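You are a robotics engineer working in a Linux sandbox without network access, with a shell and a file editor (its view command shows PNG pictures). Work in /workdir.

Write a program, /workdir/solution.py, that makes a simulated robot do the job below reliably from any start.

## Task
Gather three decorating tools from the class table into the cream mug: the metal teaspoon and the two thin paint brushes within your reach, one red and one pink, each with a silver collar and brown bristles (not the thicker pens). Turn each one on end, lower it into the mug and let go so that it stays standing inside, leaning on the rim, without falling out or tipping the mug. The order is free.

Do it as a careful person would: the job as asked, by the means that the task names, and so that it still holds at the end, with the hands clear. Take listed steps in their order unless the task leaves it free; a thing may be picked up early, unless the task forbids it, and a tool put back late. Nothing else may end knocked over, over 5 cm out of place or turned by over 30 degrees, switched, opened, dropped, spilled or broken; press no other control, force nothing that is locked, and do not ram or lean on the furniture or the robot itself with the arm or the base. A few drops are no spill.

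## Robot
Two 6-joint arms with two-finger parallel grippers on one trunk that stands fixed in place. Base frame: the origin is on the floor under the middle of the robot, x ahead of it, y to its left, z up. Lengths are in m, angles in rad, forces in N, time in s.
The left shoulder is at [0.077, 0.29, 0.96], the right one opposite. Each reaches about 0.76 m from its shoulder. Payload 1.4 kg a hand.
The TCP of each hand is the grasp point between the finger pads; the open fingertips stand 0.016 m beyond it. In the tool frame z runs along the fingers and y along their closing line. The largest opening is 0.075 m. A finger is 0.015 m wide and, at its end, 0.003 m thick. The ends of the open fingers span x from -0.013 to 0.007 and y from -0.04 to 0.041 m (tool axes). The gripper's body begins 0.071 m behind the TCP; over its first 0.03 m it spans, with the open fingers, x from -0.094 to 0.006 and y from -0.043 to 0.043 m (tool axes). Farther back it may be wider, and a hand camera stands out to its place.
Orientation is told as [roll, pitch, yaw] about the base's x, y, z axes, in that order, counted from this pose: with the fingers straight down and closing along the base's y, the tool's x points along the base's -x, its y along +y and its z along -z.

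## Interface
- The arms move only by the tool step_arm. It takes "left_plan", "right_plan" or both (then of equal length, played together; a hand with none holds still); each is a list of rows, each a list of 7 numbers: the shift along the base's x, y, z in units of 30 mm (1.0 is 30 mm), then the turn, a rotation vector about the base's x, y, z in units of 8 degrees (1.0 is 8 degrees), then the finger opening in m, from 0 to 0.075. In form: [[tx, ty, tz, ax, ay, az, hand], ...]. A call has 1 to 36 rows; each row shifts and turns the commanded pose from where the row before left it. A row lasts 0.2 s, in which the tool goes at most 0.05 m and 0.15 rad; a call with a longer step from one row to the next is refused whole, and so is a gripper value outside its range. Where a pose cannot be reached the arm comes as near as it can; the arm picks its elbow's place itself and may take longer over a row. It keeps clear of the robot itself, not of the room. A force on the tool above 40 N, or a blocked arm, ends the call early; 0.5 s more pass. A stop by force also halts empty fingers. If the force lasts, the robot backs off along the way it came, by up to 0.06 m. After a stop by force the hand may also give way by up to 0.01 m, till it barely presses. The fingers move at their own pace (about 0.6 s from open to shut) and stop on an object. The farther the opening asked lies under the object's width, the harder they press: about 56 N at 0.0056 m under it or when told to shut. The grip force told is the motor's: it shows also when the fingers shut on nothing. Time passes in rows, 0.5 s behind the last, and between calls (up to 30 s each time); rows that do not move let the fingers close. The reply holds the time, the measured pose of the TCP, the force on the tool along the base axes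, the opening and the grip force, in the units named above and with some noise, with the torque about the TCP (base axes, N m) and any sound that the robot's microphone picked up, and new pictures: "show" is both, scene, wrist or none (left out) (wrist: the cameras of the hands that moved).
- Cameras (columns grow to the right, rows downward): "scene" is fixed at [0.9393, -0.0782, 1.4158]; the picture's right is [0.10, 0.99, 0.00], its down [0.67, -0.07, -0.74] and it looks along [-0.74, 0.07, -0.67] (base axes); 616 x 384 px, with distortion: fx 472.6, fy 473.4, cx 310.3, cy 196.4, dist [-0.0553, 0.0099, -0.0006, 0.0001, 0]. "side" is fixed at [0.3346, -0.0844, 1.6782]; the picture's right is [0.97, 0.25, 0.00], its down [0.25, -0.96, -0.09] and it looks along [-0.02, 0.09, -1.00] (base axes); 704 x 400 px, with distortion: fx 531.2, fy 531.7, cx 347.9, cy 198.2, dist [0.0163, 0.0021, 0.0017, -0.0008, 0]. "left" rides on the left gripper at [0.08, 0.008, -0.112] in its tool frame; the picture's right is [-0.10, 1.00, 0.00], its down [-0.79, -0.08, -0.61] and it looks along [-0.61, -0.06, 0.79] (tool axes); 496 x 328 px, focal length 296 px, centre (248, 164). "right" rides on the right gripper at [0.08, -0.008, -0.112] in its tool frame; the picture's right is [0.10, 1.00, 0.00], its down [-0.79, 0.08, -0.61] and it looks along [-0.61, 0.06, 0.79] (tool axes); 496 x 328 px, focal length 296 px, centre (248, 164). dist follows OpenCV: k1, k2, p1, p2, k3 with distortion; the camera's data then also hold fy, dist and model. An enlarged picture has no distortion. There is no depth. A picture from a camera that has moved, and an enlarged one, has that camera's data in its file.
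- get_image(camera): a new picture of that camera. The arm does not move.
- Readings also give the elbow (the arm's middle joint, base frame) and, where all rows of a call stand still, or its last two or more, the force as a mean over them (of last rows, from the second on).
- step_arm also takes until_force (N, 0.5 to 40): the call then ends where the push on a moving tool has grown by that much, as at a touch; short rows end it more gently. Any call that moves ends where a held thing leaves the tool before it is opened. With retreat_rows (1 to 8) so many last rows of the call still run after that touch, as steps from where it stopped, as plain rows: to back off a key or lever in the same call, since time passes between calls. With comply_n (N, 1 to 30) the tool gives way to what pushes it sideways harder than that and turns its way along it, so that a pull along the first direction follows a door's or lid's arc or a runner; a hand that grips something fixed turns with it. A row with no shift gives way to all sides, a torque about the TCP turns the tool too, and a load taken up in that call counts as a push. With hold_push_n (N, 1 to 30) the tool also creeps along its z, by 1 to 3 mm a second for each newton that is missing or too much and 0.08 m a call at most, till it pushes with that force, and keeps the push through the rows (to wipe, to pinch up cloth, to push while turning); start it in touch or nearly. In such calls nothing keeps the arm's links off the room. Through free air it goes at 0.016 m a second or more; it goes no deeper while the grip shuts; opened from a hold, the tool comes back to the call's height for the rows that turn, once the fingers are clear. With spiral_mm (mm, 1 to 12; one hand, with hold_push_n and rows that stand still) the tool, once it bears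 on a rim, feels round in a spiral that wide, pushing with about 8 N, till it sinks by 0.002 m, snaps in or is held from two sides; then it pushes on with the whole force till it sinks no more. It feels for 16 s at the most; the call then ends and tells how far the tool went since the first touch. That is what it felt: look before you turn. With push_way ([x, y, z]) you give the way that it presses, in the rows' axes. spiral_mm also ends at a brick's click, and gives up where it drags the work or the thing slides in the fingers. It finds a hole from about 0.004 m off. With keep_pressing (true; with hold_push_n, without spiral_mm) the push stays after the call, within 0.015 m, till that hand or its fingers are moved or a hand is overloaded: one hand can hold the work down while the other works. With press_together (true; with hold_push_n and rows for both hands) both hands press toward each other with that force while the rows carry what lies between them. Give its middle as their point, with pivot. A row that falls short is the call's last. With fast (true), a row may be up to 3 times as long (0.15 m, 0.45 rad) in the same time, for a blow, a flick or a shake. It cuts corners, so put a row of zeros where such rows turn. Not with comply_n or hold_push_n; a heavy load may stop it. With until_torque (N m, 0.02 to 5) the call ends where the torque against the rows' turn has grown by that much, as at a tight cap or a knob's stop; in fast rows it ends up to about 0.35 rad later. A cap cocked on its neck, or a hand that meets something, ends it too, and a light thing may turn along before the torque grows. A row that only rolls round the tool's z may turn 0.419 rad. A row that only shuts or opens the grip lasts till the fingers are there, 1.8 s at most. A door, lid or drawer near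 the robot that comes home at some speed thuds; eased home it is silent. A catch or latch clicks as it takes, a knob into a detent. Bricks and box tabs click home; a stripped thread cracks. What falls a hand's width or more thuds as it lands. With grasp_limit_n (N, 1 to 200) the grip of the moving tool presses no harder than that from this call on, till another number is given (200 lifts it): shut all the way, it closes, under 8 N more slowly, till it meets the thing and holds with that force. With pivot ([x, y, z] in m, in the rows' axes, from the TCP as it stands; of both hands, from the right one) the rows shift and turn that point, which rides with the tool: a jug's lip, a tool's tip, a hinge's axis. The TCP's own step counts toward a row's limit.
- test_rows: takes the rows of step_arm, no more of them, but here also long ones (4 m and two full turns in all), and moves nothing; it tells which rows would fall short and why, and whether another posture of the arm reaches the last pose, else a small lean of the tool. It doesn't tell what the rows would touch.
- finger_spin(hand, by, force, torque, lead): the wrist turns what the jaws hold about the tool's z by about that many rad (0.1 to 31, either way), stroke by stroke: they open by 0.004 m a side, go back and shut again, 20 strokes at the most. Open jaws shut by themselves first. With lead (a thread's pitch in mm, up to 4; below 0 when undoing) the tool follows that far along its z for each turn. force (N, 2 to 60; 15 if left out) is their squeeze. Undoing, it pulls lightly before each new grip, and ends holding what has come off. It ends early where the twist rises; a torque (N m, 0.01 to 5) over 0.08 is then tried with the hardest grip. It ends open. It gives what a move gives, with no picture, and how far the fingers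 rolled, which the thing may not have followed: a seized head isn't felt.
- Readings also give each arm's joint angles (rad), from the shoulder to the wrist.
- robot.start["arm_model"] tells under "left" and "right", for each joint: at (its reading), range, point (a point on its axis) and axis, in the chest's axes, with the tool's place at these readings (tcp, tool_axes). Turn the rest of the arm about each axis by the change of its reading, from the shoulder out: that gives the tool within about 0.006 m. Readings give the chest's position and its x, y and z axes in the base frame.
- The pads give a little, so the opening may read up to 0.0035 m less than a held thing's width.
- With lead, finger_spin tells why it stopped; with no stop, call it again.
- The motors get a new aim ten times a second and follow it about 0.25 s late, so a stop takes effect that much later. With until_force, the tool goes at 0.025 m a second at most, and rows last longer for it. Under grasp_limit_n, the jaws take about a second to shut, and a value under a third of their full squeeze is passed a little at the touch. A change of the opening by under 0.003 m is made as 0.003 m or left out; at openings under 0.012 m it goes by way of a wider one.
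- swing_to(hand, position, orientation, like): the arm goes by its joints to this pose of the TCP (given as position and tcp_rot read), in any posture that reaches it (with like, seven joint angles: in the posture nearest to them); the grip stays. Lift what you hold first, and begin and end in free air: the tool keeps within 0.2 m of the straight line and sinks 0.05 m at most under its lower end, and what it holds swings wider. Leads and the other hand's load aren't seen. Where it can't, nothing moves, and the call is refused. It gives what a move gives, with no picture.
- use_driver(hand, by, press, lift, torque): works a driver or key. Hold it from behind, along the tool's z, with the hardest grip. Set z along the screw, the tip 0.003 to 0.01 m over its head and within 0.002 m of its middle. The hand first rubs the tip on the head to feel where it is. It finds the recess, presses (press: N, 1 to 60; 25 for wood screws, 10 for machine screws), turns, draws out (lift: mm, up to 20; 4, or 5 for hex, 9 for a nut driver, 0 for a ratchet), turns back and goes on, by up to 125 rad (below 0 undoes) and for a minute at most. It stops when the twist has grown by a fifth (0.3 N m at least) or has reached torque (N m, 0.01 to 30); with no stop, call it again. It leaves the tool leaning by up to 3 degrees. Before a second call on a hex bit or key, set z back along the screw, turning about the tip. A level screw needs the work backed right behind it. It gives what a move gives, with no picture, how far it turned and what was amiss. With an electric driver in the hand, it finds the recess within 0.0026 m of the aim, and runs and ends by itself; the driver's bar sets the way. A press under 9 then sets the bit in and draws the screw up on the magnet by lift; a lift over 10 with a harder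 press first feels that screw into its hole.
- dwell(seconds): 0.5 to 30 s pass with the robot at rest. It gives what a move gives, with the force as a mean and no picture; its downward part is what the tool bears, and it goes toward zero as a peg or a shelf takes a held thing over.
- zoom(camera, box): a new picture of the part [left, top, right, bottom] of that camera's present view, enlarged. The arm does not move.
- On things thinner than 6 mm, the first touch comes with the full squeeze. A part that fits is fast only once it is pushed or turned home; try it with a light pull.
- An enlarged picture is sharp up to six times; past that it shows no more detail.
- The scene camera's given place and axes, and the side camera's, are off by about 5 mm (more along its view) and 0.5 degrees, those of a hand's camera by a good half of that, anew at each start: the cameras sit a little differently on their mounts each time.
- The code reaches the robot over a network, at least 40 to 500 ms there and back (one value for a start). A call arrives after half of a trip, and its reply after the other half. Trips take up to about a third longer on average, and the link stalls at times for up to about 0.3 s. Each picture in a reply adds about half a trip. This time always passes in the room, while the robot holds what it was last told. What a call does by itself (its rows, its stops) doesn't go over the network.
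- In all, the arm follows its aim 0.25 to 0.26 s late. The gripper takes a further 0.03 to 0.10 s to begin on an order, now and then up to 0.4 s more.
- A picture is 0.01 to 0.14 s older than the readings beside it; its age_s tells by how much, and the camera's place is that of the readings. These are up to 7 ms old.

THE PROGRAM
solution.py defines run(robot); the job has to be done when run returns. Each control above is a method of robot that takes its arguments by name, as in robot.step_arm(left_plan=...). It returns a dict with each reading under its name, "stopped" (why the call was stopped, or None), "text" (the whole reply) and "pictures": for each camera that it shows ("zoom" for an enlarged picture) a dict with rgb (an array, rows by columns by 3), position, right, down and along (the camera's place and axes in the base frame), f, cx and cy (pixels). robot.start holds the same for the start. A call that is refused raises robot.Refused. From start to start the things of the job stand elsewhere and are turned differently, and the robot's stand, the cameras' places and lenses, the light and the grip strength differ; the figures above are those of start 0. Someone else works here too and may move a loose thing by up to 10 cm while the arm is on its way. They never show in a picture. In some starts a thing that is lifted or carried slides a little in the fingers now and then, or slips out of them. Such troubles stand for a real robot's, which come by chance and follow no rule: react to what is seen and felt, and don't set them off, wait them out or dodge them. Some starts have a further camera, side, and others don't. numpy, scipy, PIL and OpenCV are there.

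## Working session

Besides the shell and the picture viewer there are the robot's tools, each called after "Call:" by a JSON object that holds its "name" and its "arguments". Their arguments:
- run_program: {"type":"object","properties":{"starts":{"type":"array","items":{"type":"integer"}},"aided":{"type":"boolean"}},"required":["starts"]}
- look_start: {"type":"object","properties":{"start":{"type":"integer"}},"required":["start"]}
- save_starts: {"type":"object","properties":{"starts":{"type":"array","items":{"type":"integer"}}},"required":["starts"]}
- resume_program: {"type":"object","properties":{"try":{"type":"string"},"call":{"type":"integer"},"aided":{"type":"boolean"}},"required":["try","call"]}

Start 0 reads:
time: 0.0
left_position: [0.3043, 0.1377, 1.01]
left_tcp_rot: [-0.014, -0.009, -0.003]
left_ft_force: [0.4, -1.0, 1.1]
left_wrist_torque: [0.01, 0.0, 0.0]
left_opening: 0.075
left_grasp_force: 0.0
left_joint angles: [0.51, 0.218, 0.0, 1.463, 1.447, 1.562, 0.506]
left_elbow: [0.1269, 0.262, 1.2179]
right_position: [0.2632, -0.0698, 0.9725]
right_tcp_rot: [0.01, -0.002, 0.002]
right_ft_force: [0.3, -0.4, 0.9]
right_wrist_torque: [0.0, 0.01, -0.06]
right_opening: 0.075
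right_grasp_force: 0.0
right_joint angles: [0.747, 0.244, 0.0, 1.58, 1.309, 1.564, 0.745]
right_elbow: [0.1218, -0.2429, 1.2162]
chest position: [0.0001, -0.0001, 0.96]
chest axes: [[1.0, -0.0002, 0.0], [0.0002, 1.0, 0.0], [0.0, 0.0, 1.0]]
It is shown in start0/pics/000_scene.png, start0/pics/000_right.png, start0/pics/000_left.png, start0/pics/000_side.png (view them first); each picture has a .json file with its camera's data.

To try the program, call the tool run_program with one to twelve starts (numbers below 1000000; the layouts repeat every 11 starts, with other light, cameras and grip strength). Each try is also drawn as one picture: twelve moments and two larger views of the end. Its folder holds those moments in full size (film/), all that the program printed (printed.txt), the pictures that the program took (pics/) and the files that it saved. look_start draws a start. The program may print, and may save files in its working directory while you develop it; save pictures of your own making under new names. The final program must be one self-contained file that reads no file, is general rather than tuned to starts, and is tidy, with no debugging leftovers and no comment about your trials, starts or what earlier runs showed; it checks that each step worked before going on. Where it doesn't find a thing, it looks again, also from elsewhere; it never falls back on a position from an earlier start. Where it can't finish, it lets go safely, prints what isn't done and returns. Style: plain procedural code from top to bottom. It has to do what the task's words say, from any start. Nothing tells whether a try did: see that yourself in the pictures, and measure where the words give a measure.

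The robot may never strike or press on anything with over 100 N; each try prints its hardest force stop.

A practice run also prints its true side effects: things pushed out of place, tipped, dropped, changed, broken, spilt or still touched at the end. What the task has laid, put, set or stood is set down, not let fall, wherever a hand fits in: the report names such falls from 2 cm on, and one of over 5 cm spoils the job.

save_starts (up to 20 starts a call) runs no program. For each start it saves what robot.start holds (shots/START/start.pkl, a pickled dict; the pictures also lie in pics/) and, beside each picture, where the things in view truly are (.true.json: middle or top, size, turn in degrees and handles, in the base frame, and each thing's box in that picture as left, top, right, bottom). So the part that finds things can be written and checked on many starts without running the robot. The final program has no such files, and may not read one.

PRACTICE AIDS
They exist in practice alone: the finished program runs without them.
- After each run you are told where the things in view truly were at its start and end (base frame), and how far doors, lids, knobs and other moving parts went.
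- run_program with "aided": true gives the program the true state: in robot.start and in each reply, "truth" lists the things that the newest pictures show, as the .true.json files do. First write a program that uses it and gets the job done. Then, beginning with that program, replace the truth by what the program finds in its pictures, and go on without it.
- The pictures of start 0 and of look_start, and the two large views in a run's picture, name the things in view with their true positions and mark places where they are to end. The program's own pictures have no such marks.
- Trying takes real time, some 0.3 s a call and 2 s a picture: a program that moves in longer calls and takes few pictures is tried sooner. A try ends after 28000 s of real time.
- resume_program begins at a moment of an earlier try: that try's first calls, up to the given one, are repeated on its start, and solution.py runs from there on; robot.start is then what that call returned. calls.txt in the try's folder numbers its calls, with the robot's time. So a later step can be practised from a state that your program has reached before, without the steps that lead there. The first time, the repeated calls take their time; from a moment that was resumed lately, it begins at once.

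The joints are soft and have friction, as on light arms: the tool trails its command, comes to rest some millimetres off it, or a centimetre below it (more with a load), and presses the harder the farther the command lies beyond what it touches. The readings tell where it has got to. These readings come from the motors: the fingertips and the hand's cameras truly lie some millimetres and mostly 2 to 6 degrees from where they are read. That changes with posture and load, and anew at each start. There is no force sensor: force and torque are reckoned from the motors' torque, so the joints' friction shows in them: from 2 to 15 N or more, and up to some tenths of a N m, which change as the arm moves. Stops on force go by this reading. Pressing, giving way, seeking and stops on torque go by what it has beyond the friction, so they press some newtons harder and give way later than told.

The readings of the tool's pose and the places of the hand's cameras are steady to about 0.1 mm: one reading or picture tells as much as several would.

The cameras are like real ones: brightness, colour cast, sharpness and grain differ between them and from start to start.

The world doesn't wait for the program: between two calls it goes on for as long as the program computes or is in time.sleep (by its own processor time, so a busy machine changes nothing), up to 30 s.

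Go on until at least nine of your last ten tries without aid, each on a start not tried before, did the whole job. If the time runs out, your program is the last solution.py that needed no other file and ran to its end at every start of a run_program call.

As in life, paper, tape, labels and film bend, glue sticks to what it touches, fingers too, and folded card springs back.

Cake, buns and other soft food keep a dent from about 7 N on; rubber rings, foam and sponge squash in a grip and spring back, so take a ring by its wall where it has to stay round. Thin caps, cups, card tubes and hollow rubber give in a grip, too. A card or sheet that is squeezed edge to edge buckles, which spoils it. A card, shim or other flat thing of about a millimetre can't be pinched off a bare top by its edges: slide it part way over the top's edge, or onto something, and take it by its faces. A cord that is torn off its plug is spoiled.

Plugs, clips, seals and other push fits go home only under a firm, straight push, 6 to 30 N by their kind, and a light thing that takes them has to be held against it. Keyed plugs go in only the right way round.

```bash
cd /workdir; ls -laR . | head -60; nproc; free -g; python3 -c "import numpy, scipy, cv2, PIL; print(numpy.__version__, scipy.__version__, cv2.__version__, PIL.__version__)"; python3 --version; pip list 2>/dev/null
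```

```text
.:
total 16
drwxr-xr-x  4 agent agent 4096 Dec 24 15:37 .
drwxr-xr-x 22 root  root  4096 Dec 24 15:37 ..
drwxr-xr-x  2 agent agent 4096 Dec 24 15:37 pics
drwxr-xr-x  3 agent agent 4096 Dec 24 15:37 start0

./pics:
total 8
drwxr-xr-x 2 agent agent 4096 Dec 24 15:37 .
drwxr-xr-x 4 agent agent 4096 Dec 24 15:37 ..

./start0:
total 12
drwxr-xr-x 3 agent agent 4096 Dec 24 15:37 .
drwxr-xr-x 4 agent agent 4096 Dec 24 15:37 ..
drwxr-xr-x 2 agent agent 4096 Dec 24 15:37 pics

./start0/pics:
total 1340
drwxr-xr-x 2 agent agent   4096 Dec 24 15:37 .
drwxr-xr-x 3 agent agent   4096 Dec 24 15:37 ..
-rw-r--r-- 1 agent agent    200 Jan  1  1970 000_left.json
-rw-r--r-- 1 agent agent 292544 Jan  1  1970 000_left.png
-rw-r--r-- 1 agent agent    197 Jan  1  1970 000_right.json
-rw-r--r-- 1 agent agent 246740 Jan  1  1970 000_right.png
-rw-r--r-- 1 agent agent    275 Jan  1  1970 000_scene.json
-rw-r--r-- 1 agent agent 410787 Jan  1  1970 000_scene.png
-rw-r--r-- 1 agent agent    275 Jan  1  1970 000_side.json
-rw-r--r-- 1 agent agent 385917 Jan  1  1970 000_side.png
2
               total        used        free      shared  buff/cache   available
Mem:               3           0           3           0           0           3
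Swap:              0           0           0
2.3.5 1.16.1 4.12.0 12.3.0
Python 3.13.15
```

View /workdir/start0/pics/000_scene.png

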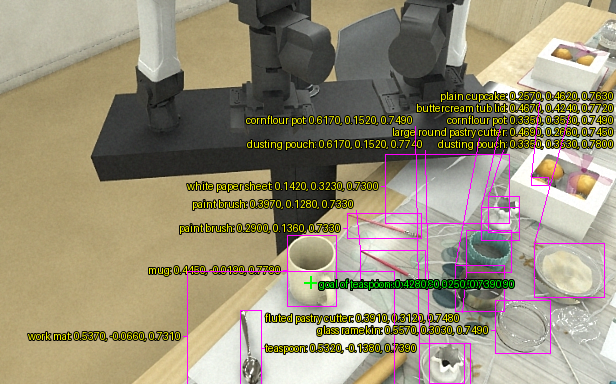

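View /workdir/start0/pics/000_right.png

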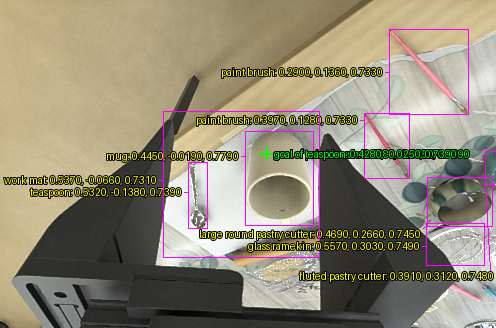

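View /workdir/start0/pics/000_left.png

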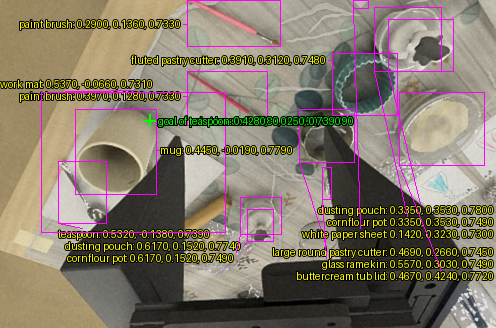

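View /workdir/start0/pics/000_side.png

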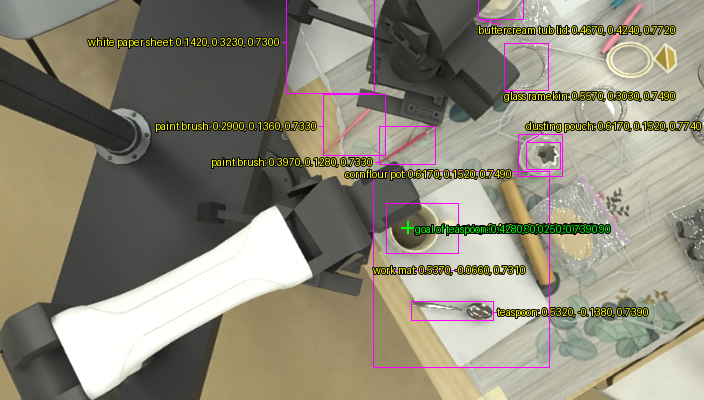

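Call:
{"name": "save_starts", "arguments": {"starts": [0,1,2,3,4,5,6,7,8,9,10,11,12,13,14,15,16,17,18,19]}}

```text
shots/0: start.pkl, pics/000_scene.true.json, pics/000_right.true.json, pics/000_left.true.json, pics/000_side.true.json
shots/1: start.pkl, pics/000_scene.true.json, pics/000_right.true.json, pics/000_left.true.json, pics/000_side.true.json
shots/2: start.pkl, pics/000_scene.true.json, pics/000_right.true.json, pics/000_left.true.json, pics/000_side.true.json
shots/3: start.pkl, pics/000_scene.true.json, pics/000_right.true.json, pics/000_left.true.json, pics/000_side.true.json
shots/4: start.pkl, pics/000_scene.true.json, pics/000_right.true.json, pics/000_left.true.json, pics/000_side.true.json
shots/5: start.pkl, pics/000_scene.true.json, pics/000_right.true.json, pics/000_left.true.json, pics/000_side.true.json
shots/6: start.pkl, pics/000_scene.true.json, pics/000_right.true.json, pics/000_left.true.json, pics/000_side.true.json
shots/7: start.pkl, pics/000_scene.true.json, pics/000_right.true.json, pics/000_left.true.json, pics/000_side.true.json
shots/8: start.pkl, pics/000_scene.true.json, pics/000_right.true.json, pics/000_left.true.json, pics/000_side.true.json
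shots/9: start.pkl, pics/000_scene.true.json, pics/000_right.true.json, pics/000_left.true.json, pics/000_side.true.json
shots/10: start.pkl, pics/000_scene.true.json, pics/000_right.true.json, pics/000_left.true.json, pics/000_side.true.json
shots/11: start.pkl, pics/000_scene.true.json, pics/000_right.true.json, pics/000_left.true.json, pics/000_side.true.json
shots/12: start.pkl, pics/000_scene.true.json, pics/000_right.true.json, pics/000_left.true.json, pics/000_side.true.json
shots/13: start.pkl, pics/000_scene.true.json, pics/000_right.true.json, pics/000_left.true.json, pics/000_side.true.json
shots/14: start.pkl, pics/000_scene.true.json, pics/000_right.true.json, pics/000_left.true.json, pics/000_side.true.json
shots/15: start.pkl, pics/000_scene.true.json, pics/000_right.true.json, pics/000_left.true.json, pics/000_side.true.json
shots/16: start.pkl, pics/000_scene.true.json, pics/000_right.true.json, pics/000_left.true.json, pics/000_side.true.json
shots/17: start.pkl, pics/000_scene.true.json, pics/000_right.true.json, pics/000_left.true.json, pics/000_side.true.json
shots/18: start.pkl, pics/000_scene.true.json, pics/000_right.true.json, pics/000_left.true.json, pics/000_side.true.json
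shots/19: start.pkl, pics/000_scene.true.json, pics/000_right.true.json, pics/000_left.true.json, pics/000_side.true.json
```

```bash
cd /workdir; for f in start0/pics/*.json; do echo $f; cat $f; echo; done; ls -R shots | head -40
```

```text
start0/pics/000_left.json
{"position": [0.2228, 0.1477, 1.1198], "right": [0.1009, 0.9948, -0.0145], "down": [0.7812, -0.0702, 0.6203], "along": [0.6161, -0.0738, -0.7842], "f": 295.7, "cx": 248.0, "cy": 164.0, "age_s": 0.039}
start0/pics/000_right.json
{"position": [0.183, -0.0783, 1.084], "right": [-0.0986, 0.9951, 0.0085], "down": [0.7865, 0.0728, 0.6133], "along": [0.6097, 0.0671, -0.7898], "f": 295.7, "cx": 248.0, "cy": 164.0, "age_s": 0.015}
start0/pics/000_scene.json
{"position": [0.9393, -0.0782, 1.4158], "right": [0.0997, 0.995, 0.0], "down": [0.6704, -0.0672, -0.739], "along": [-0.7353, 0.0737, -0.6737], "f": 472.6, "cx": 310.3, "cy": 196.4, "fy": 473.4, "dist": [-0.0553, 0.0099, -0.0006, 0.0001, 0], "model": "radial", "age_s": 0.042}
start0/pics/000_side.json
{"position": [0.3346, -0.0844, 1.6782], "right": [0.9685, 0.249, 0.0], "down": [0.2479, -0.9645, -0.0912], "along": [-0.0227, 0.0883, -0.9958], "f": 531.2, "cx": 347.9, "cy": 198.2, "fy": 531.7, "dist": [0.0163, 0.0021, 0.0017, -0.0008, 0], "model": "radial", "age_s": 0.022}
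shots:
0
1
10
11
12
13
14
15
16
17
18
19
2
3
4
5
6
7
8
9

shots/0:
pics
start.pkl

shots/0/pics:
000_left.json
000_left.png
000_left.true.json
000_right.json
000_right.png
000_right.true.json
000_scene.json
000_scene.png
000_scene.true.json
000_side.json
000_side.png
000_side.true.json
```

```bash
cd /workdir; cat shots/0/pics/000_scene.true.json; echo; python3 -c "
import pickle
s=pickle.load(open('shots/0/start.pkl','rb'))
for k,v in s.items():
    if k=='pictures':
        for c,p in v.items(): print(c,{a:(b if a!='rgb' else b.shape) for a,b in p.items()})
    else: print(k,repr(v))
"
```

```text
{"time_s": 0.0, "things": [{"name": "paint brush", "centre": [0.29, 0.136, 0.733], "size": [0.156, 0.007, 0.007], "yaw": 59.0, "tilt": 0, "foot_top_z": [0.73, 0.737], "box": [347, 213, 421, 238]}, {"name": "desk mug", "top": [0.428, -0.025, 0.739], "size": [0.051, 0.051], "yaw": 20.0}, {"name": "paint brush", "centre": [0.397, 0.128, 0.733], "size": [0.136, 0.007, 0.007], "yaw": 47.0, "tilt": 0, "foot_top_z": [0.73, 0.737], "box": [360, 250, 425, 285]}, {"name": "teaspoon", "centre": [0.532, -0.138, 0.739], "size": [0.14, 0.029, 0.014], "yaw": 7.0, "tilt": 0, "foot_top_z": [0.732, 0.746], "handles": [[0.513, -0.141, 0.738]], "box": [240, 310, 261, 385]}, {"name": "mug", "centre": [0.445, -0.019, 0.779], "size": [0.116, 0.078, 0.095], "yaw": 20.0, "tilt": 0, "foot_top_z": [0.732, 0.827], "handles": [[0.495, 0.0, 0.787]], "box": [287, 235, 336, 306]}, {"name": "dusting pouch", "centre": [0.335, 0.353, 0.78], "size": [0.039, 0.037, 0.064], "yaw": 125.0, "tilt": 0, "foot_top_z": [0.748, 0.812], "box": [488, 196, 519, 232]}, {"name": "fluted pastry cutter", "centre": [0.391, 0.312, 0.748], "size": [0.075, 0.075, 0.036], "yaw": 45.0, "tilt": 0, "foot_top_z": [0.73, 0.766], "box":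 [466, 230, 511, 272]}, {"name": "large round pastry cutter", "centre": [0.469, 0.266, 0.745], "size": [0.076, 0.076, 0.03], "yaw": 45.0, "tilt": 0, "foot_top_z": [0.73, 0.76], "box": [455, 265, 504, 311]}, {"name": "cornflour pot", "centre": [0.335, 0.353, 0.749], "size": [0.068, 0.068, 0.039], "yaw": 45.0, "tilt": 0, "foot_top_z": [0.73, 0.768], "box": [481, 207, 519, 240]}, {"name": "work mat", "centre": [0.537, -0.066, 0.731], "size": [0.214, 0.284, 0.002], "yaw": 45.0, "tilt": 0, "foot_top_z": [0.73, 0.732], "box": [187, 271, 394, 397]}, {"name": "white paper sheet", "centre": [0.142, 0.323, 0.73], "corners": [[0.115, 0.48, 0.73], [-0.015, 0.342, 0.73], [0.17, 0.166, 0.73], [0.3, 0.304, 0.73]], "top_z": 0.731, "own_corners": [[0.17, 0.166, 0.73], [0.3, 0.304, 0.73], [0.115, 0.48, 0.73], [-0.015, 0.342, 0.73]], "lies_open": 1.0, "box": [385, 154, 509, 223]}, {"name": "dusting pouch", "centre": [0.617, 0.152, 0.774], "size": [0.039, 0.037, 0.052], "yaw": 85.0, "tilt": 0, "foot_top_z": [0.748, 0.8], "box": [429, 343, 464, 383]}, {"name": "glass ramekin", "centre": [0.557, 0.303, 0.749], "size": [0.077, 0.077, 0.038], "yaw": 45.0, "tilt": 0, "foot_top_z": [0.73, 0.768], "box": [495, 300, 550, 353]}, {"name": "buttercream tub lid", "centre": [0.467, 0.424, 0.772], "size": [0.116, 0.116, 0.01], "yaw": 145.0, "tilt": 0, "foot_top_z": [0.767, 0.777], "box": [534, 243, 604, 297]}, {"name": "plain cupcake", "centre": [0.257, 0.462, 0.763], "size": [0.065, 0.063, 0.062], "yaw": -68.0, "tilt": 0, "foot_top_z": [0.732, 0.794], "box": [531, 177, 548, 185]}, {"name": "cornflour pot", "centre": [0.617, 0.152, 0.749], "size": [0.068, 0.068, 0.039], "yaw": 45.0, "tilt": 0, "foot_top_z": [0.73, 0.768], "box": [419, 343, 470, 395]}]}
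stopped None
text 'time: 0.0\nleft_position: [0.3043, 0.1377, 1.01]\nleft_tcp_rot: [-0.014, -0.009, -0.003]\nleft_ft_force: [0.4, -1.0, 1.1]\nleft_wrist_torque: [0.01, 0.0, 0.0]\nleft_opening: 0.075\nleft_grasp_force: 0.0\nleft_joint angles: [0.51, 0.218, 0.0, 1.463, 1.447, 1.562, 0.506]\nleft_elbow: [0.1269, 0.262, 1.2179]\nright_position: [0.2632, -0.0698, 0.9725]\nright_tcp_rot: [0.01, -0.002, 0.002]\nright_ft_force: [0.3, -0.4, 0.9]\nright_wrist_torque: [0.0, 0.01, -0.06]\nright_opening: 0.075\nright_grasp_force: 0.0\nright_joint angles: [0.747, 0.244, 0.0, 1.58, 1.309, 1.564, 0.745]\nright_elbow: [0.1218, -0.2429, 1.2162]\nchest position: [0.0001, -0.0001, 0.96]\nchest axes: [[1.0, -0.0002, 0.0], [0.0002, 1.0, 0.0], [0.0, 0.0, 1.0]]'
time 0.0
left_position [0.3043, 0.1377, 1.01]
left_tcp_rot [-0.014, -0.009, -0.003]
left_ft_force [0.4, -1.0, 1.1]
left_wrist_torque [0.01, 0.0, 0.0]
left_opening 0.075
left_grasp_force 0.0
left_joint angles [0.51, 0.218, 0.0, 1.463, 1.447, 1.562, 0.506]
left_elbow [0.1269, 0.262, 1.2179]
right_position [0.2632, -0.0698, 0.9725]
right_tcp_rot [0.01, -0.002, 0.002]
right_ft_force [0.3, -0.4, 0.9]
right_wrist_torque [0.0, 0.01, -0.06]
right_opening 0.075
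right_grasp_force 0.0
right_joint angles [0.747, 0.244, 0.0, 1.58, 1.309, 1.564, 0.745]
right_elbow [0.1218, -0.2429, 1.2162]
chest position [0.0001, -0.0001, 0.96]
chest axes [[1.0, -0.0002, 0.0], [0.0002, 1.0, 0.0], [0.0, 0.0, 1.0]]
scene {'position': array([ 0.9393, -0.0782,  1.4158]), 'right': array([0.0997, 0.995 , 0.    ]), 'down': array([ 0.6704, -0.0672, -0.739 ]), 'along': array([-0.7353,  0.0737, -0.6737]), 'f': 472.6, 'cx': 310.3, 'cy': 196.4, 'fy': 473.4, 'dist': array([-0.0553,  0.0099, -0.0006,  0.0001,  0.    ]), 'model': 'radial', 'age_s': 0.042, 'rgb': (384, 616, 3)}
right {'position': array([ 0.183 , -0.0783,  1.084 ]), 'right': array([-0.0986,  0.9951,  0.0085]), 'down': array([0.7865, 0.0728, 0.6133]), 'along': array([ 0.6097,  0.0671, -0.7898]), 'f': 295.7, 'cx': 248.0, 'cy': 164.0, 'age_s': 0.015, 'rgb': (328, 496, 3)}
left {'position': array([0.2228, 0.1477, 1.1198]), 'right': array([ 0.1009,  0.9948, -0.0145]), 'down': array([ 0.7812, -0.0702,  0.6203]), 'along': array([ 0.6161, -0.0738, -0.7842]), 'f': 295.7, 'cx': 248.0, 'cy': 164.0, 'age_s': 0.039, 'rgb': (328, 496, 3)}
side {'position': array([ 0.3346, -0.0844,  1.6782]), 'right': array([0.9685, 0.249 , 0.    ]), 'down': array([ 0.2479, -0.9645, -0.0912]), 'along': array([-0.0227,  0.0883, -0.9958]), 'f': 531.2, 'cx': 347.9, 'cy': 198.2, 'fy': 531.7, 'dist': array([ 0.0163,  0.0021,  0.0017, -0.0008,  0.    ]), 'model': 'radial', 'age_s': 0.022, 'rgb': (400, 704, 3)}
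arm_model {'left': {'at': [0.50911, 0.21782, 0.0, 1.46241, 1.44601, 1.56294, 0.50615], 'range': [[-2.58309, 3.01942], [-1.53589, 2.05949], [0.0, 0.0], [0.03491, 3.05433], [-1.53589, 1.53589], [0.03491, 3.10669], [-2.05949, 2.05949]], 'point': [[0.06, 0.3, -0.0409], [0.0775, 0.2902, 0.0], [0.0775, 0.2902, 0.0], [0.1273, 0.2624, 0.2578], [0.3456, 0.1405, 0.2906], [0.3811, 0.1207, 0.2172], [0.347, 0.1395, 0.1813]], 'axis': [[0.0, 0.0, -1.0], [0.4874, 0.8732, 0.0], [0.0, 0.0, 0.0], [0.4874, 0.8732, 0.0], [0.4874, 0.8732, 0.0], [0.8731, -0.4874, 0.0153], [-0.0095, 0.0143, 0.9999]], 'slides': [False, False, False, False, False, False, False], 'tcp': [0.3042, 0.1377, 0.0499], 'tool_axes': [[-1.0, 0.003, -0.0096], [0.0031, 0.9999, -0.0143], [0.0095, -0.0143, -0.9999]]}, 'right': {'at': [0.74648, 0.2447, 0.0, 1.5797, 1.30987, 1.56434, 0.74543], 'range': [[-2.58309, 3.01942], [-1.53589, 2.05949], [0.0, 0.0], [0.03491, 3.05433], [-1.53589, 1.53589], [0.03491, 3.10669], [-2.05949, 2.05949]], 'point': [[0.06, -0.3, -0.0409], [0.0747, -0.2864, 0.0], [0.0747, -0.2864, 0.0], [0.1216, -0.243, 0.2561], [0.3068, -0.0717, 0.2528], [0.3362, -0.0445, 0.1791], [0.3072, -0.071, 0.1435]], 'axis': [[0.0, 0.0, 1.0], [-0.6791, 0.7341, 0.0], [0.0, 0.0, 0.0], [-0.6791, 0.7341, 0.0], [-0.6791, 0.7341, 0.0], [-0.7341, -0.679, -0.0075], [0.0011, 0.0099, -1.0]], 'slides': [False, False, False, False, False, False, False], 'tcp': [0.2634, -0.0698, 0.0125], 'tool_axes': [[-1.0, -0.0011, -0.0011], [-0.0011, 1.0, 0.0099], [0.0011, 0.0099, -1.0]]}}
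```

```bash
cd /workdir; cat > summ.py <<'E'
import json,glob,pickle,sys,os
for s in sorted(int(x) for x in os.listdir('shots')):
    T={}
    for f in glob.glob(f'shots/{s}/pics/*.true.json'):
        for t in json.load(open(f))['things']:
            T[(t['name'],tuple(t.get('centre',t.get('top'))))]=t
    st=pickle.load(open(f'shots/{s}/start.pkl','rb'))
    print('==',s,list(st['pictures']),st['left_position'],st['right_position'],st['chest position'], st['pictures']['scene']['position'], st['pictures'].get('side',{}).get('position'))
    for k,t in sorted(T.items()):
        if t['name'] in('paint brush','teaspoon','mug','desk mug','work mat') or s in (0,1):
            print('   ',t['name'],k[1],t.get('size'),t.get('yaw'),t.get('handles',''))
E
python3 summ.py
```

```text
== 0 ['scene', 'right', 'left', 'side'] [0.3043, 0.1377, 1.01] [0.2632, -0.0698, 0.9725] [0.0001, -0.0001, 0.96] [ 0.9393 -0.0782  1.4158] [ 0.3346 -0.0844  1.6782]
    buttercream tub lid (0.467, 0.424, 0.772) [0.116, 0.116, 0.01] 145.0 
    cornflour pot (0.335, 0.353, 0.749) [0.068, 0.068, 0.039] 45.0 
    cornflour pot (0.617, 0.152, 0.749) [0.068, 0.068, 0.039] 45.0 
    desk mug (0.428, -0.025, 0.739) [0.051, 0.051] 20.0 
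    dusting pouch (0.335, 0.353, 0.78) [0.039, 0.037, 0.064] 125.0 
    dusting pouch (0.617, 0.152, 0.774) [0.039, 0.037, 0.052] 85.0 
    fluted pastry cutter (0.391, 0.312, 0.748) [0.075, 0.075, 0.036] 45.0 
    glass ramekin (0.557, 0.303, 0.749) [0.077, 0.077, 0.038] 45.0 
    large round pastry cutter (0.469, 0.266, 0.745) [0.076, 0.076, 0.03] 45.0 
    mug (0.445, -0.019, 0.779) [0.116, 0.078, 0.095] 20.0 [[0.495, 0.0, 0.787]]
    paint brush (0.29, 0.136, 0.733) [0.156, 0.007, 0.007] 59.0 
    paint brush (0.397, 0.128, 0.733) [0.136, 0.007, 0.007] 47.0 
    plain cupcake (0.257, 0.462, 0.763) [0.065, 0.063, 0.062] -68.0 
    teaspoon (0.532, -0.138, 0.739) [0.14, 0.029, 0.014] 7.0 [[0.513, -0.141, 0.738]]
    white paper sheet (0.142, 0.323, 0.73) None None 
    work mat (0.537, -0.066, 0.731) [0.214, 0.284, 0.002] 45.0 
== 1 ['scene', 'right', 'left', 'side'] [0.2934, 0.1585, 0.9721] [0.2625, -0.0727, 0.9851] [-0.0001, -0.0001, 0.9599] [ 0.899  -0.1761  1.4039] [0.6718 0.0358 1.9833]
    buttercream tub (0.467, 0.424, 0.751) [0.108, 0.108, 0.043] 145.0 
    buttercream tub lid (0.467, 0.424, 0.772) [0.116, 0.116, 0.01] 145.0 
    cornflour pot (0.335, 0.353, 0.749) [0.068, 0.068, 0.039] 45.0 
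    desk mug (0.346, -0.035, 0.738) [0.051, 0.051] 122.0 
    dusting pouch (0.335, 0.353, 0.78) [0.039, 0.037, 0.064] 125.0 
    dusting pouch (0.617, 0.152, 0.774) [0.039, 0.037, 0.052] 85.0 
    fluted pastry cutter (0.391, 0.312, 0.748) [0.075, 0.075, 0.036] 45.0 
    glass ramekin (0.557, 0.303, 0.749) [0.077, 0.077, 0.038] 45.0 
    large round pastry cutter (0.469, 0.266, 0.745) [0.076, 0.076, 0.03] 45.0 
    mug (0.335, -0.018, 0.778) [0.116, 0.078, 0.095] 122.0 [[0.306, 0.027, 0.784]]
    paint brush (0.306, 0.213, 0.733) [0.156, 0.007, 0.007] 7.0 
    paint brush (0.409, 0.127, 0.733) [0.136, 0.007, 0.007] -107.0 
    plain cupcake (0.257, 0.462, 0.763) [0.065, 0.063, 0.062] -68.0 
    teaspoon (0.517, -0.127, 0.739) [0.14, 0.029, 0.014] 119.0 [[0.526, -0.144, 0.738]]
    white paper sheet (0.142, 0.323, 0.73) None None 
    work mat (0.537, -0.066, 0.731) [0.214, 0.284, 0.002] 45.0 
== 2 ['scene', 'right', 'left', 'side'] [0.3069, 0.5502, 0.933] [0.3042, -0.135, 1.0132] [-0.0001, 0.0001, 0.9599] [0.8809 0.2795 1.5759] [0.1487 0.4052 1.7646]
    mug (0.461, 0.009, 0.779) [0.116, 0.078, 0.095] -45.0 [[0.499, -0.029, 0.787]]
    paint brush (0.535, 0.17, 0.733) [0.136, 0.007, 0.007] -156.0 
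    paint brush (0.64, 0.14, 0.733) [0.156, 0.007, 0.007] 89.0 
    teaspoon (0.346, -0.149, 0.739) [0.14, 0.029, 0.014] -173.0 [[0.365, -0.147, 0.738]]
    work mat (0.429, -0.113, 0.731) [0.214, 0.284, 0.002] -45.0 
== 3 ['scene', 'right', 'left', 'side'] [0.3351, 0.2102, 0.9904] [0.3268, -0.0652, 0.9307] [-0.0, -0.0, 0.96] [0.9735 0.0802 1.5075] [0.4371 0.3526 1.6458]
    desk mug (0.504, 0.002, 0.739) [0.051, 0.051] -91.0 
    mug (0.504, -0.016, 0.779) [0.116, 0.078, 0.095] -91.0 [[0.503, -0.069, 0.787]]
    paint brush (0.515, 0.319, 0.733) [0.156, 0.007, 0.007] 16.0 
    paint brush (0.522, 0.15, 0.733) [0.136, 0.007, 0.007] -166.0 
    teaspoon (0.581, -0.177, 0.739) [0.14, 0.029, 0.014] -172.0 [[0.6, -0.174, 0.738]]
    work mat (0.583, -0.076, 0.731) [0.214, 0.284, 0.002] 0.0 
== 4 ['scene', 'right', 'left', 'side'] [0.3589, 0.1668, 0.9308] [0.3658, -0.1451, 0.9303] [-0.0001, 0.0002, 0.96] [0.8602 0.0263 1.5094] [ 0.3212 -0.0823  2.051 ]
    desk mug (0.427, -0.043, 0.739) [0.051, 0.051] 70.0 
    mug (0.433, -0.026, 0.779) [0.116, 0.078, 0.095] 70.0 [[0.452, 0.025, 0.787]]
    paint brush (0.298, 0.215, 0.733) [0.156, 0.007, 0.007] 13.0 
    paint brush (0.372, 0.072, 0.733) [0.136, 0.007, 0.007] 51.0 
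    teaspoon (0.523, -0.142, 0.739) [0.14, 0.029, 0.014] -66.0 [[0.514, -0.125, 0.738]]
    work mat (0.537, -0.066, 0.731) [0.214, 0.284, 0.002] 45.0 
== 5 ['scene', 'right', 'left', 'side'] [0.3556, 0.1707, 0.9309] [0.3137, -0.1061, 0.982] [-0.0, 0.0001, 0.9599] [0.9901 0.4098 1.3411] [ 0.5157 -0.2188  1.6732]
    desk mug (0.531, -0.013, 0.739) [0.051, 0.051] -118.0 
    mug (0.523, -0.029, 0.779) [0.116, 0.078, 0.095] -118.0 [[0.497, -0.076, 0.787]]
    paint brush (0.339, 0.177, 0.733) [0.156, 0.007, 0.007] 56.0 
    paint brush (0.474, 0.175, 0.733) [0.136, 0.007, 0.007] -70.0 
    teaspoon (0.646, -0.146, 0.739) [0.14, 0.029, 0.014] -175.0 [[0.665, -0.144, 0.738]]
== 6 ['scene', 'right', 'left', 'side'] [0.2791, 0.4411, 0.9658] [0.3353, -0.2082, 0.9853] [0.0, -0.0, 0.9602] [ 0.9365 -0.1992  1.4909] [0.5385 0.2402 1.7226]
    desk mug (0.454, -0.161, 0.739) [0.051, 0.051] 146.0 
    mug (0.439, -0.151, 0.779) [0.116, 0.078, 0.095] 146.0 [[0.394, -0.122, 0.787]]
    paint brush (0.47, 0.178, 0.733) [0.156, 0.007, 0.007] 14.0 
    paint brush (0.527, 0.034, 0.733) [0.136, 0.007, 0.007] 40.0 
    teaspoon (0.454, -0.271, 0.739) [0.14, 0.029, 0.014] 164.0 [[0.473, -0.276, 0.738]]
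    work mat (0.483, -0.176, 0.731) [0.214, 0.284, 0.002] 0.0 
== 7 ['scene', 'right', 'left', 'side'] [0.3275, 0.5278, 0.9298] [0.3494, -0.1821, 0.9518] [-0.0, -0.0001, 0.96] [0.1608 0.5627 1.6474] [ 0.6238 -0.2713  1.7627]
    desk mug (0.525, -0.045, 0.739) [0.051, 0.051] -106.0 
    mug (0.52, -0.062, 0.779) [0.116, 0.078, 0.095] -106.0 [[0.505, -0.114, 0.787]]
    paint brush (0.531, 0.138, 0.733) [0.136, 0.007, 0.007] 44.0 
    paint brush (0.556, 0.253, 0.733) [0.156, 0.007, 0.007] 173.0 
    teaspoon (0.564, -0.322, 0.738) [0.14, 0.029, 0.014] -79.0 [[0.56, -0.303, 0.738]]
    work mat (0.583, -0.126, 0.731) [0.214, 0.284, 0.002] 0.0 
== 8 ['scene', 'right', 'left', 'side'] [0.3349, 0.2098, 0.9623] [0.3244, -0.0748, 0.9307] [-0.0001, -0.0, 0.9599] [ 0.7856 -0.475   1.2992] [ 0.4506 -0.1213  1.6697]
    desk mug (0.417, -0.061, 0.739) [0.051, 0.051] 134.0 
    mug (0.405, -0.048, 0.779) [0.116, 0.078, 0.095] 134.0 [[0.367, -0.01, 0.787]]
    paint brush (0.262, 0.193, 0.733) [0.156, 0.007, 0.007] 60.0 
    paint brush (0.37, 0.17, 0.733) [0.136, 0.007, 0.007] -177.0 
    teaspoon (0.575, -0.1, 0.739) [0.14, 0.029, 0.014] 65.0 [[0.567, -0.117, 0.738]]
    work mat (0.537, -0.066, 0.731) [0.214, 0.284, 0.002] 45.0 
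== 9 ['scene', 'right', 'left', 'side'] [0.3392, 0.5074, 0.9311] [0.3456, -0.1895, 0.9302] [-0.0002, -0.0001, 0.9598] [ 0.8521 -0.2572  1.6348] [0.372  0.0913 1.8078]
    desk mug (0.521, -0.108, 0.739) [0.051, 0.051] 3.0 
    mug (0.539, -0.107, 0.779) [0.116, 0.078, 0.095] 3.0 [[0.592, -0.105, 0.787]]
    paint brush (0.492, 0.172, 0.733) [0.156, 0.007, 0.007] -28.0 
    paint brush (0.585, 0.023, 0.733) [0.136, 0.007, 0.007] -161.0 
    teaspoon (0.627, -0.235, 0.739) [0.14, 0.029, 0.014] 88.0 [[0.626, -0.254, 0.738]]
    work mat (0.583, -0.176, 0.731) [0.214, 0.284, 0.002] 0.0 
== 10 ['scene', 'right', 'left', 'side'] [0.2857, 0.4232, 0.9698] [0.3128, -0.242, 0.93] [-0.0, -0.0003, 0.9599] [ 0.8996 -0.0391  1.5732] [0.3954 0.256  1.7591]
    mug (0.368, -0.172, 0.779) [0.116, 0.078, 0.095] 118.0 [[0.343, -0.125, 0.787]]
    paint brush (0.412, 0.157, 0.733) [0.156, 0.007, 0.007] 178.0 
    paint brush (0.424, -0.008, 0.733) [0.136, 0.007, 0.007] 32.0 
    teaspoon (0.485, -0.291, 0.739) [0.14, 0.029, 0.014] 84.0 [[0.483, -0.31, 0.738]]
    work mat (0.433, -0.226, 0.731) [0.214, 0.284, 0.002] 0.0 
== 11 ['scene', 'right', 'left', 'side'] [0.3403, 0.2055, 0.9673] [0.3628, -0.1564, 0.9309] [0.0, -0.0001, 0.9601] [ 0.9476 -0.1487  1.3867] [0.2559 0.0542 1.6788]
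    desk mug (0.428, -0.025, 0.739) [0.051, 0.051] 20.0 
    mug (0.445, -0.019, 0.779) [0.116, 0.078, 0.095] 20.0 [[0.495, 0.0, 0.787]]
    paint brush (0.29, 0.136, 0.733) [0.156, 0.007, 0.007] 59.0 
    paint brush (0.397, 0.128, 0.733) [0.136, 0.007, 0.007] 47.0 
    teaspoon (0.532, -0.138, 0.739) [0.14, 0.029, 0.014] 7.0 [[0.513, -0.141, 0.738]]
    work mat (0.537, -0.066, 0.731) [0.214, 0.284, 0.002] 45.0 
== 12 ['scene', 'right', 'left', 'side'] [0.3378, 0.2033, 0.9709] [0.3196, -0.096, 0.9292] [-0.0002, -0.0001, 0.96] [0.7065 0.4883 1.3926] [0.1078 0.1036 1.6539]
    desk mug (0.346, -0.034, 0.738) [0.051, 0.051] 122.0 
    mug (0.335, -0.018, 0.778) [0.116, 0.078, 0.095] 122.0 [[0.306, 0.027, 0.784]]
    paint brush (0.306, 0.213, 0.733) [0.156, 0.007, 0.007] 8.0 
    paint brush (0.409, 0.127, 0.733) [0.136, 0.007, 0.007] -107.0 
    teaspoon (0.517, -0.127, 0.739) [0.14, 0.029, 0.014] 119.0 [[0.526, -0.143, 0.738]]
    work mat (0.537, -0.066, 0.731) [0.214, 0.284, 0.002] 45.0 
== 13 ['scene', 'right', 'left', 'side'] [0.3591, 0.1635, 0.9302] [0.3172, -0.0944, 0.9309] [0.0, -0.0001, 0.9598] [ 0.9526 -0.2013  1.4908] [ 0.3358 -0.0415  1.755 ]
    desk mug (0.448, 0.021, 0.739) [0.051, 0.051] -45.0 
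    mug (0.461, 0.009, 0.779) [0.116, 0.078, 0.095] -45.0 [[0.499, -0.029, 0.787]]
    paint brush (0.535, 0.17, 0.733) [0.136, 0.007, 0.007] -156.0 
    paint brush (0.64, 0.14, 0.733) [0.156, 0.007, 0.007] 89.0 
    teaspoon (0.346, -0.149, 0.739) [0.14, 0.029, 0.014] -173.0 [[0.365, -0.147, 0.738]]
    work mat (0.429, -0.113, 0.731) [0.214, 0.284, 0.002] -45.0 
== 14 ['scene', 'right', 'left', 'side'] [0.2932, 0.5596, 0.9322] [0.3275, -0.0575, 0.9308] [0.0003, -0.0, 0.9599] [ 1.0649 -0.1331  1.4381] [0.5424 0.3008 1.7559]
    desk mug (0.504, 0.002, 0.739) [0.051, 0.051] -91.0 
    mug (0.504, -0.016, 0.779) [0.116, 0.078, 0.095] -91.0 [[0.503, -0.069, 0.787]]
    paint brush (0.515, 0.319, 0.733) [0.156, 0.007, 0.007] 16.0 
    paint brush (0.522, 0.15, 0.733) [0.136, 0.007, 0.007] -166.0 
    teaspoon (0.581, -0.177, 0.739) [0.14, 0.029, 0.014] -172.0 [[0.6, -0.174, 0.738]]
    work mat (0.583, -0.076, 0.731) [0.214, 0.284, 0.002] 0.0 
== 15 ['scene', 'right', 'left', 'side'] [0.335, 0.2093, 0.9907] [0.3043, -0.1362, 1.0129] [-0.0001, -0.0001, 0.9599] [ 0.9988 -0.0619  1.3452] [0.3105 0.1211 1.6998]
    desk mug (0.427, -0.043, 0.739) [0.051, 0.051] 70.0 
    mug (0.433, -0.026, 0.779) [0.116, 0.078, 0.095] 70.0 [[0.452, 0.025, 0.787]]
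    paint brush (0.298, 0.215, 0.733) [0.156, 0.007, 0.007] 13.0 
    paint brush (0.372, 0.072, 0.733) [0.136, 0.007, 0.007] 51.0 
    teaspoon (0.523, -0.142, 0.739) [0.14, 0.029, 0.014] -66.0 [[0.514, -0.125, 0.738]]
    work mat (0.537, -0.066, 0.731) [0.214, 0.284, 0.002] 45.0 
== 16 ['scene', 'right', 'left', 'side'] [0.3461, 0.1935, 0.9682] [0.2647, -0.0632, 1.0054] [-0.0001, -0.0, 0.9598] [ 0.8863 -0.1544  1.5483] [ 0.8861 -0.4135  2.3307]
    desk mug (0.531, -0.014, 0.739) [0.051, 0.051] -118.0 
    mug (0.523, -0.029, 0.779) [0.116, 0.078, 0.095] -118.0 [[0.497, -0.077, 0.787]]
    paint brush (0.339, 0.177, 0.733) [0.156, 0.007, 0.007] 56.0 
    paint brush (0.475, 0.175, 0.733) [0.136, 0.007, 0.007] -70.0 
    teaspoon (0.646, -0.147, 0.739) [0.14, 0.029, 0.014] -175.0 [[0.665, -0.145, 0.738]]
== 17 ['scene', 'right', 'left', 'side'] [0.2802, 0.4422, 0.9633] [0.3464, -0.1923, 0.9731] [0.0, -0.0001, 0.9599] [ 1.0622 -0.0176  1.4097] [0.5211 0.2432 1.7257]
    desk mug (0.454, -0.161, 0.739) [0.051, 0.051] 146.0 
    mug (0.439, -0.151, 0.779) [0.116, 0.078, 0.095] 146.0 [[0.394, -0.122, 0.787]]
    paint brush (0.47, 0.178, 0.733) [0.156, 0.007, 0.007] 14.0 
    paint brush (0.527, 0.034, 0.733) [0.136, 0.007, 0.007] 40.0 
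    teaspoon (0.454, -0.271, 0.739) [0.14, 0.029, 0.014] 164.0 [[0.473, -0.276, 0.738]]
    work mat (0.483, -0.176, 0.731) [0.214, 0.284, 0.002] 0.0 
== 18 ['scene', 'right', 'left', 'side'] [0.2628, 0.4638, 0.9579] [0.3166, -0.1027, 0.9545] [0.0001, 0.0002, 0.9602] [ 1.1519 -0.2018  1.4409] [ 0.4202 -0.1628  1.7991]
    desk mug (0.525, -0.045, 0.739) [0.051, 0.051] -106.0 
    mug (0.52, -0.062, 0.779) [0.116, 0.078, 0.095] -106.0 [[0.505, -0.114, 0.787]]
    paint brush (0.531, 0.138, 0.733) [0.136, 0.007, 0.007] 44.0 
    paint brush (0.556, 0.253, 0.733) [0.156, 0.007, 0.007] 173.0 
    teaspoon (0.564, -0.322, 0.738) [0.14, 0.029, 0.014] -79.0 [[0.56, -0.303, 0.738]]
    work mat (0.583, -0.126, 0.731) [0.214, 0.284, 0.002] 0.0 
== 19 ['scene', 'right', 'left', 'side'] [0.3354, 0.2084, 0.9726] [0.3168, -0.1025, 0.931] [-0.0002, -0.0001, 0.96] [0.8219 0.0979 1.5105] [ 0.6076 -0.2573  1.9705]
    desk mug (0.417, -0.061, 0.739) [0.051, 0.051] 134.0 
    mug (0.405, -0.048, 0.779) [0.116, 0.078, 0.095] 134.0 [[0.367, -0.01, 0.787]]
    paint brush (0.262, 0.193, 0.733) [0.156, 0.007, 0.007] 60.0 
    paint brush (0.37, 0.17, 0.733) [0.136, 0.007, 0.007] -177.0 
    teaspoon (0.575, -0.1, 0.739) [0.14, 0.029, 0.014] 65.0 [[0.567, -0.117, 0.738]]
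    work mat (0.537, -0.066, 0.731) [0.214, 0.284, 0.002] 45.0 
```

```bash
cd /workdir; mkdir -p v; python3 -c "
import pickle,numpy as np,cv2
for cam in ['scene','side','left','right']:
    ims=[]
    for s in range(12):
        st=pickle.load(open(f'shots/{s}/start.pkl','rb'))
        im=st['pictures'][cam]['rgb'].copy()
        im=cv2.resize(im,(616,384)) if im.shape[1]>616 else im
        cv2.putText(im,str(s)+' '+str(st['pictures'][cam]['rgb'].shape),(5,20),0,0.6,(255,0,0),2)
        ims.append(im)
    h=max(i.shape[0] for i in ims);w=max(i.shape[1] for i in ims)
    ims=[np.pad(i,((0,h-i.shape[0]),(0,w-i.shape[1]),(0,0))) for i in ims]
    cv2.imwrite(f'v/{cam}.png',np.vstack([np.hstack(ims[i:i+3]) for i in range(0,12,3)])[...,::-1])
"
```

```text
(no output)
```

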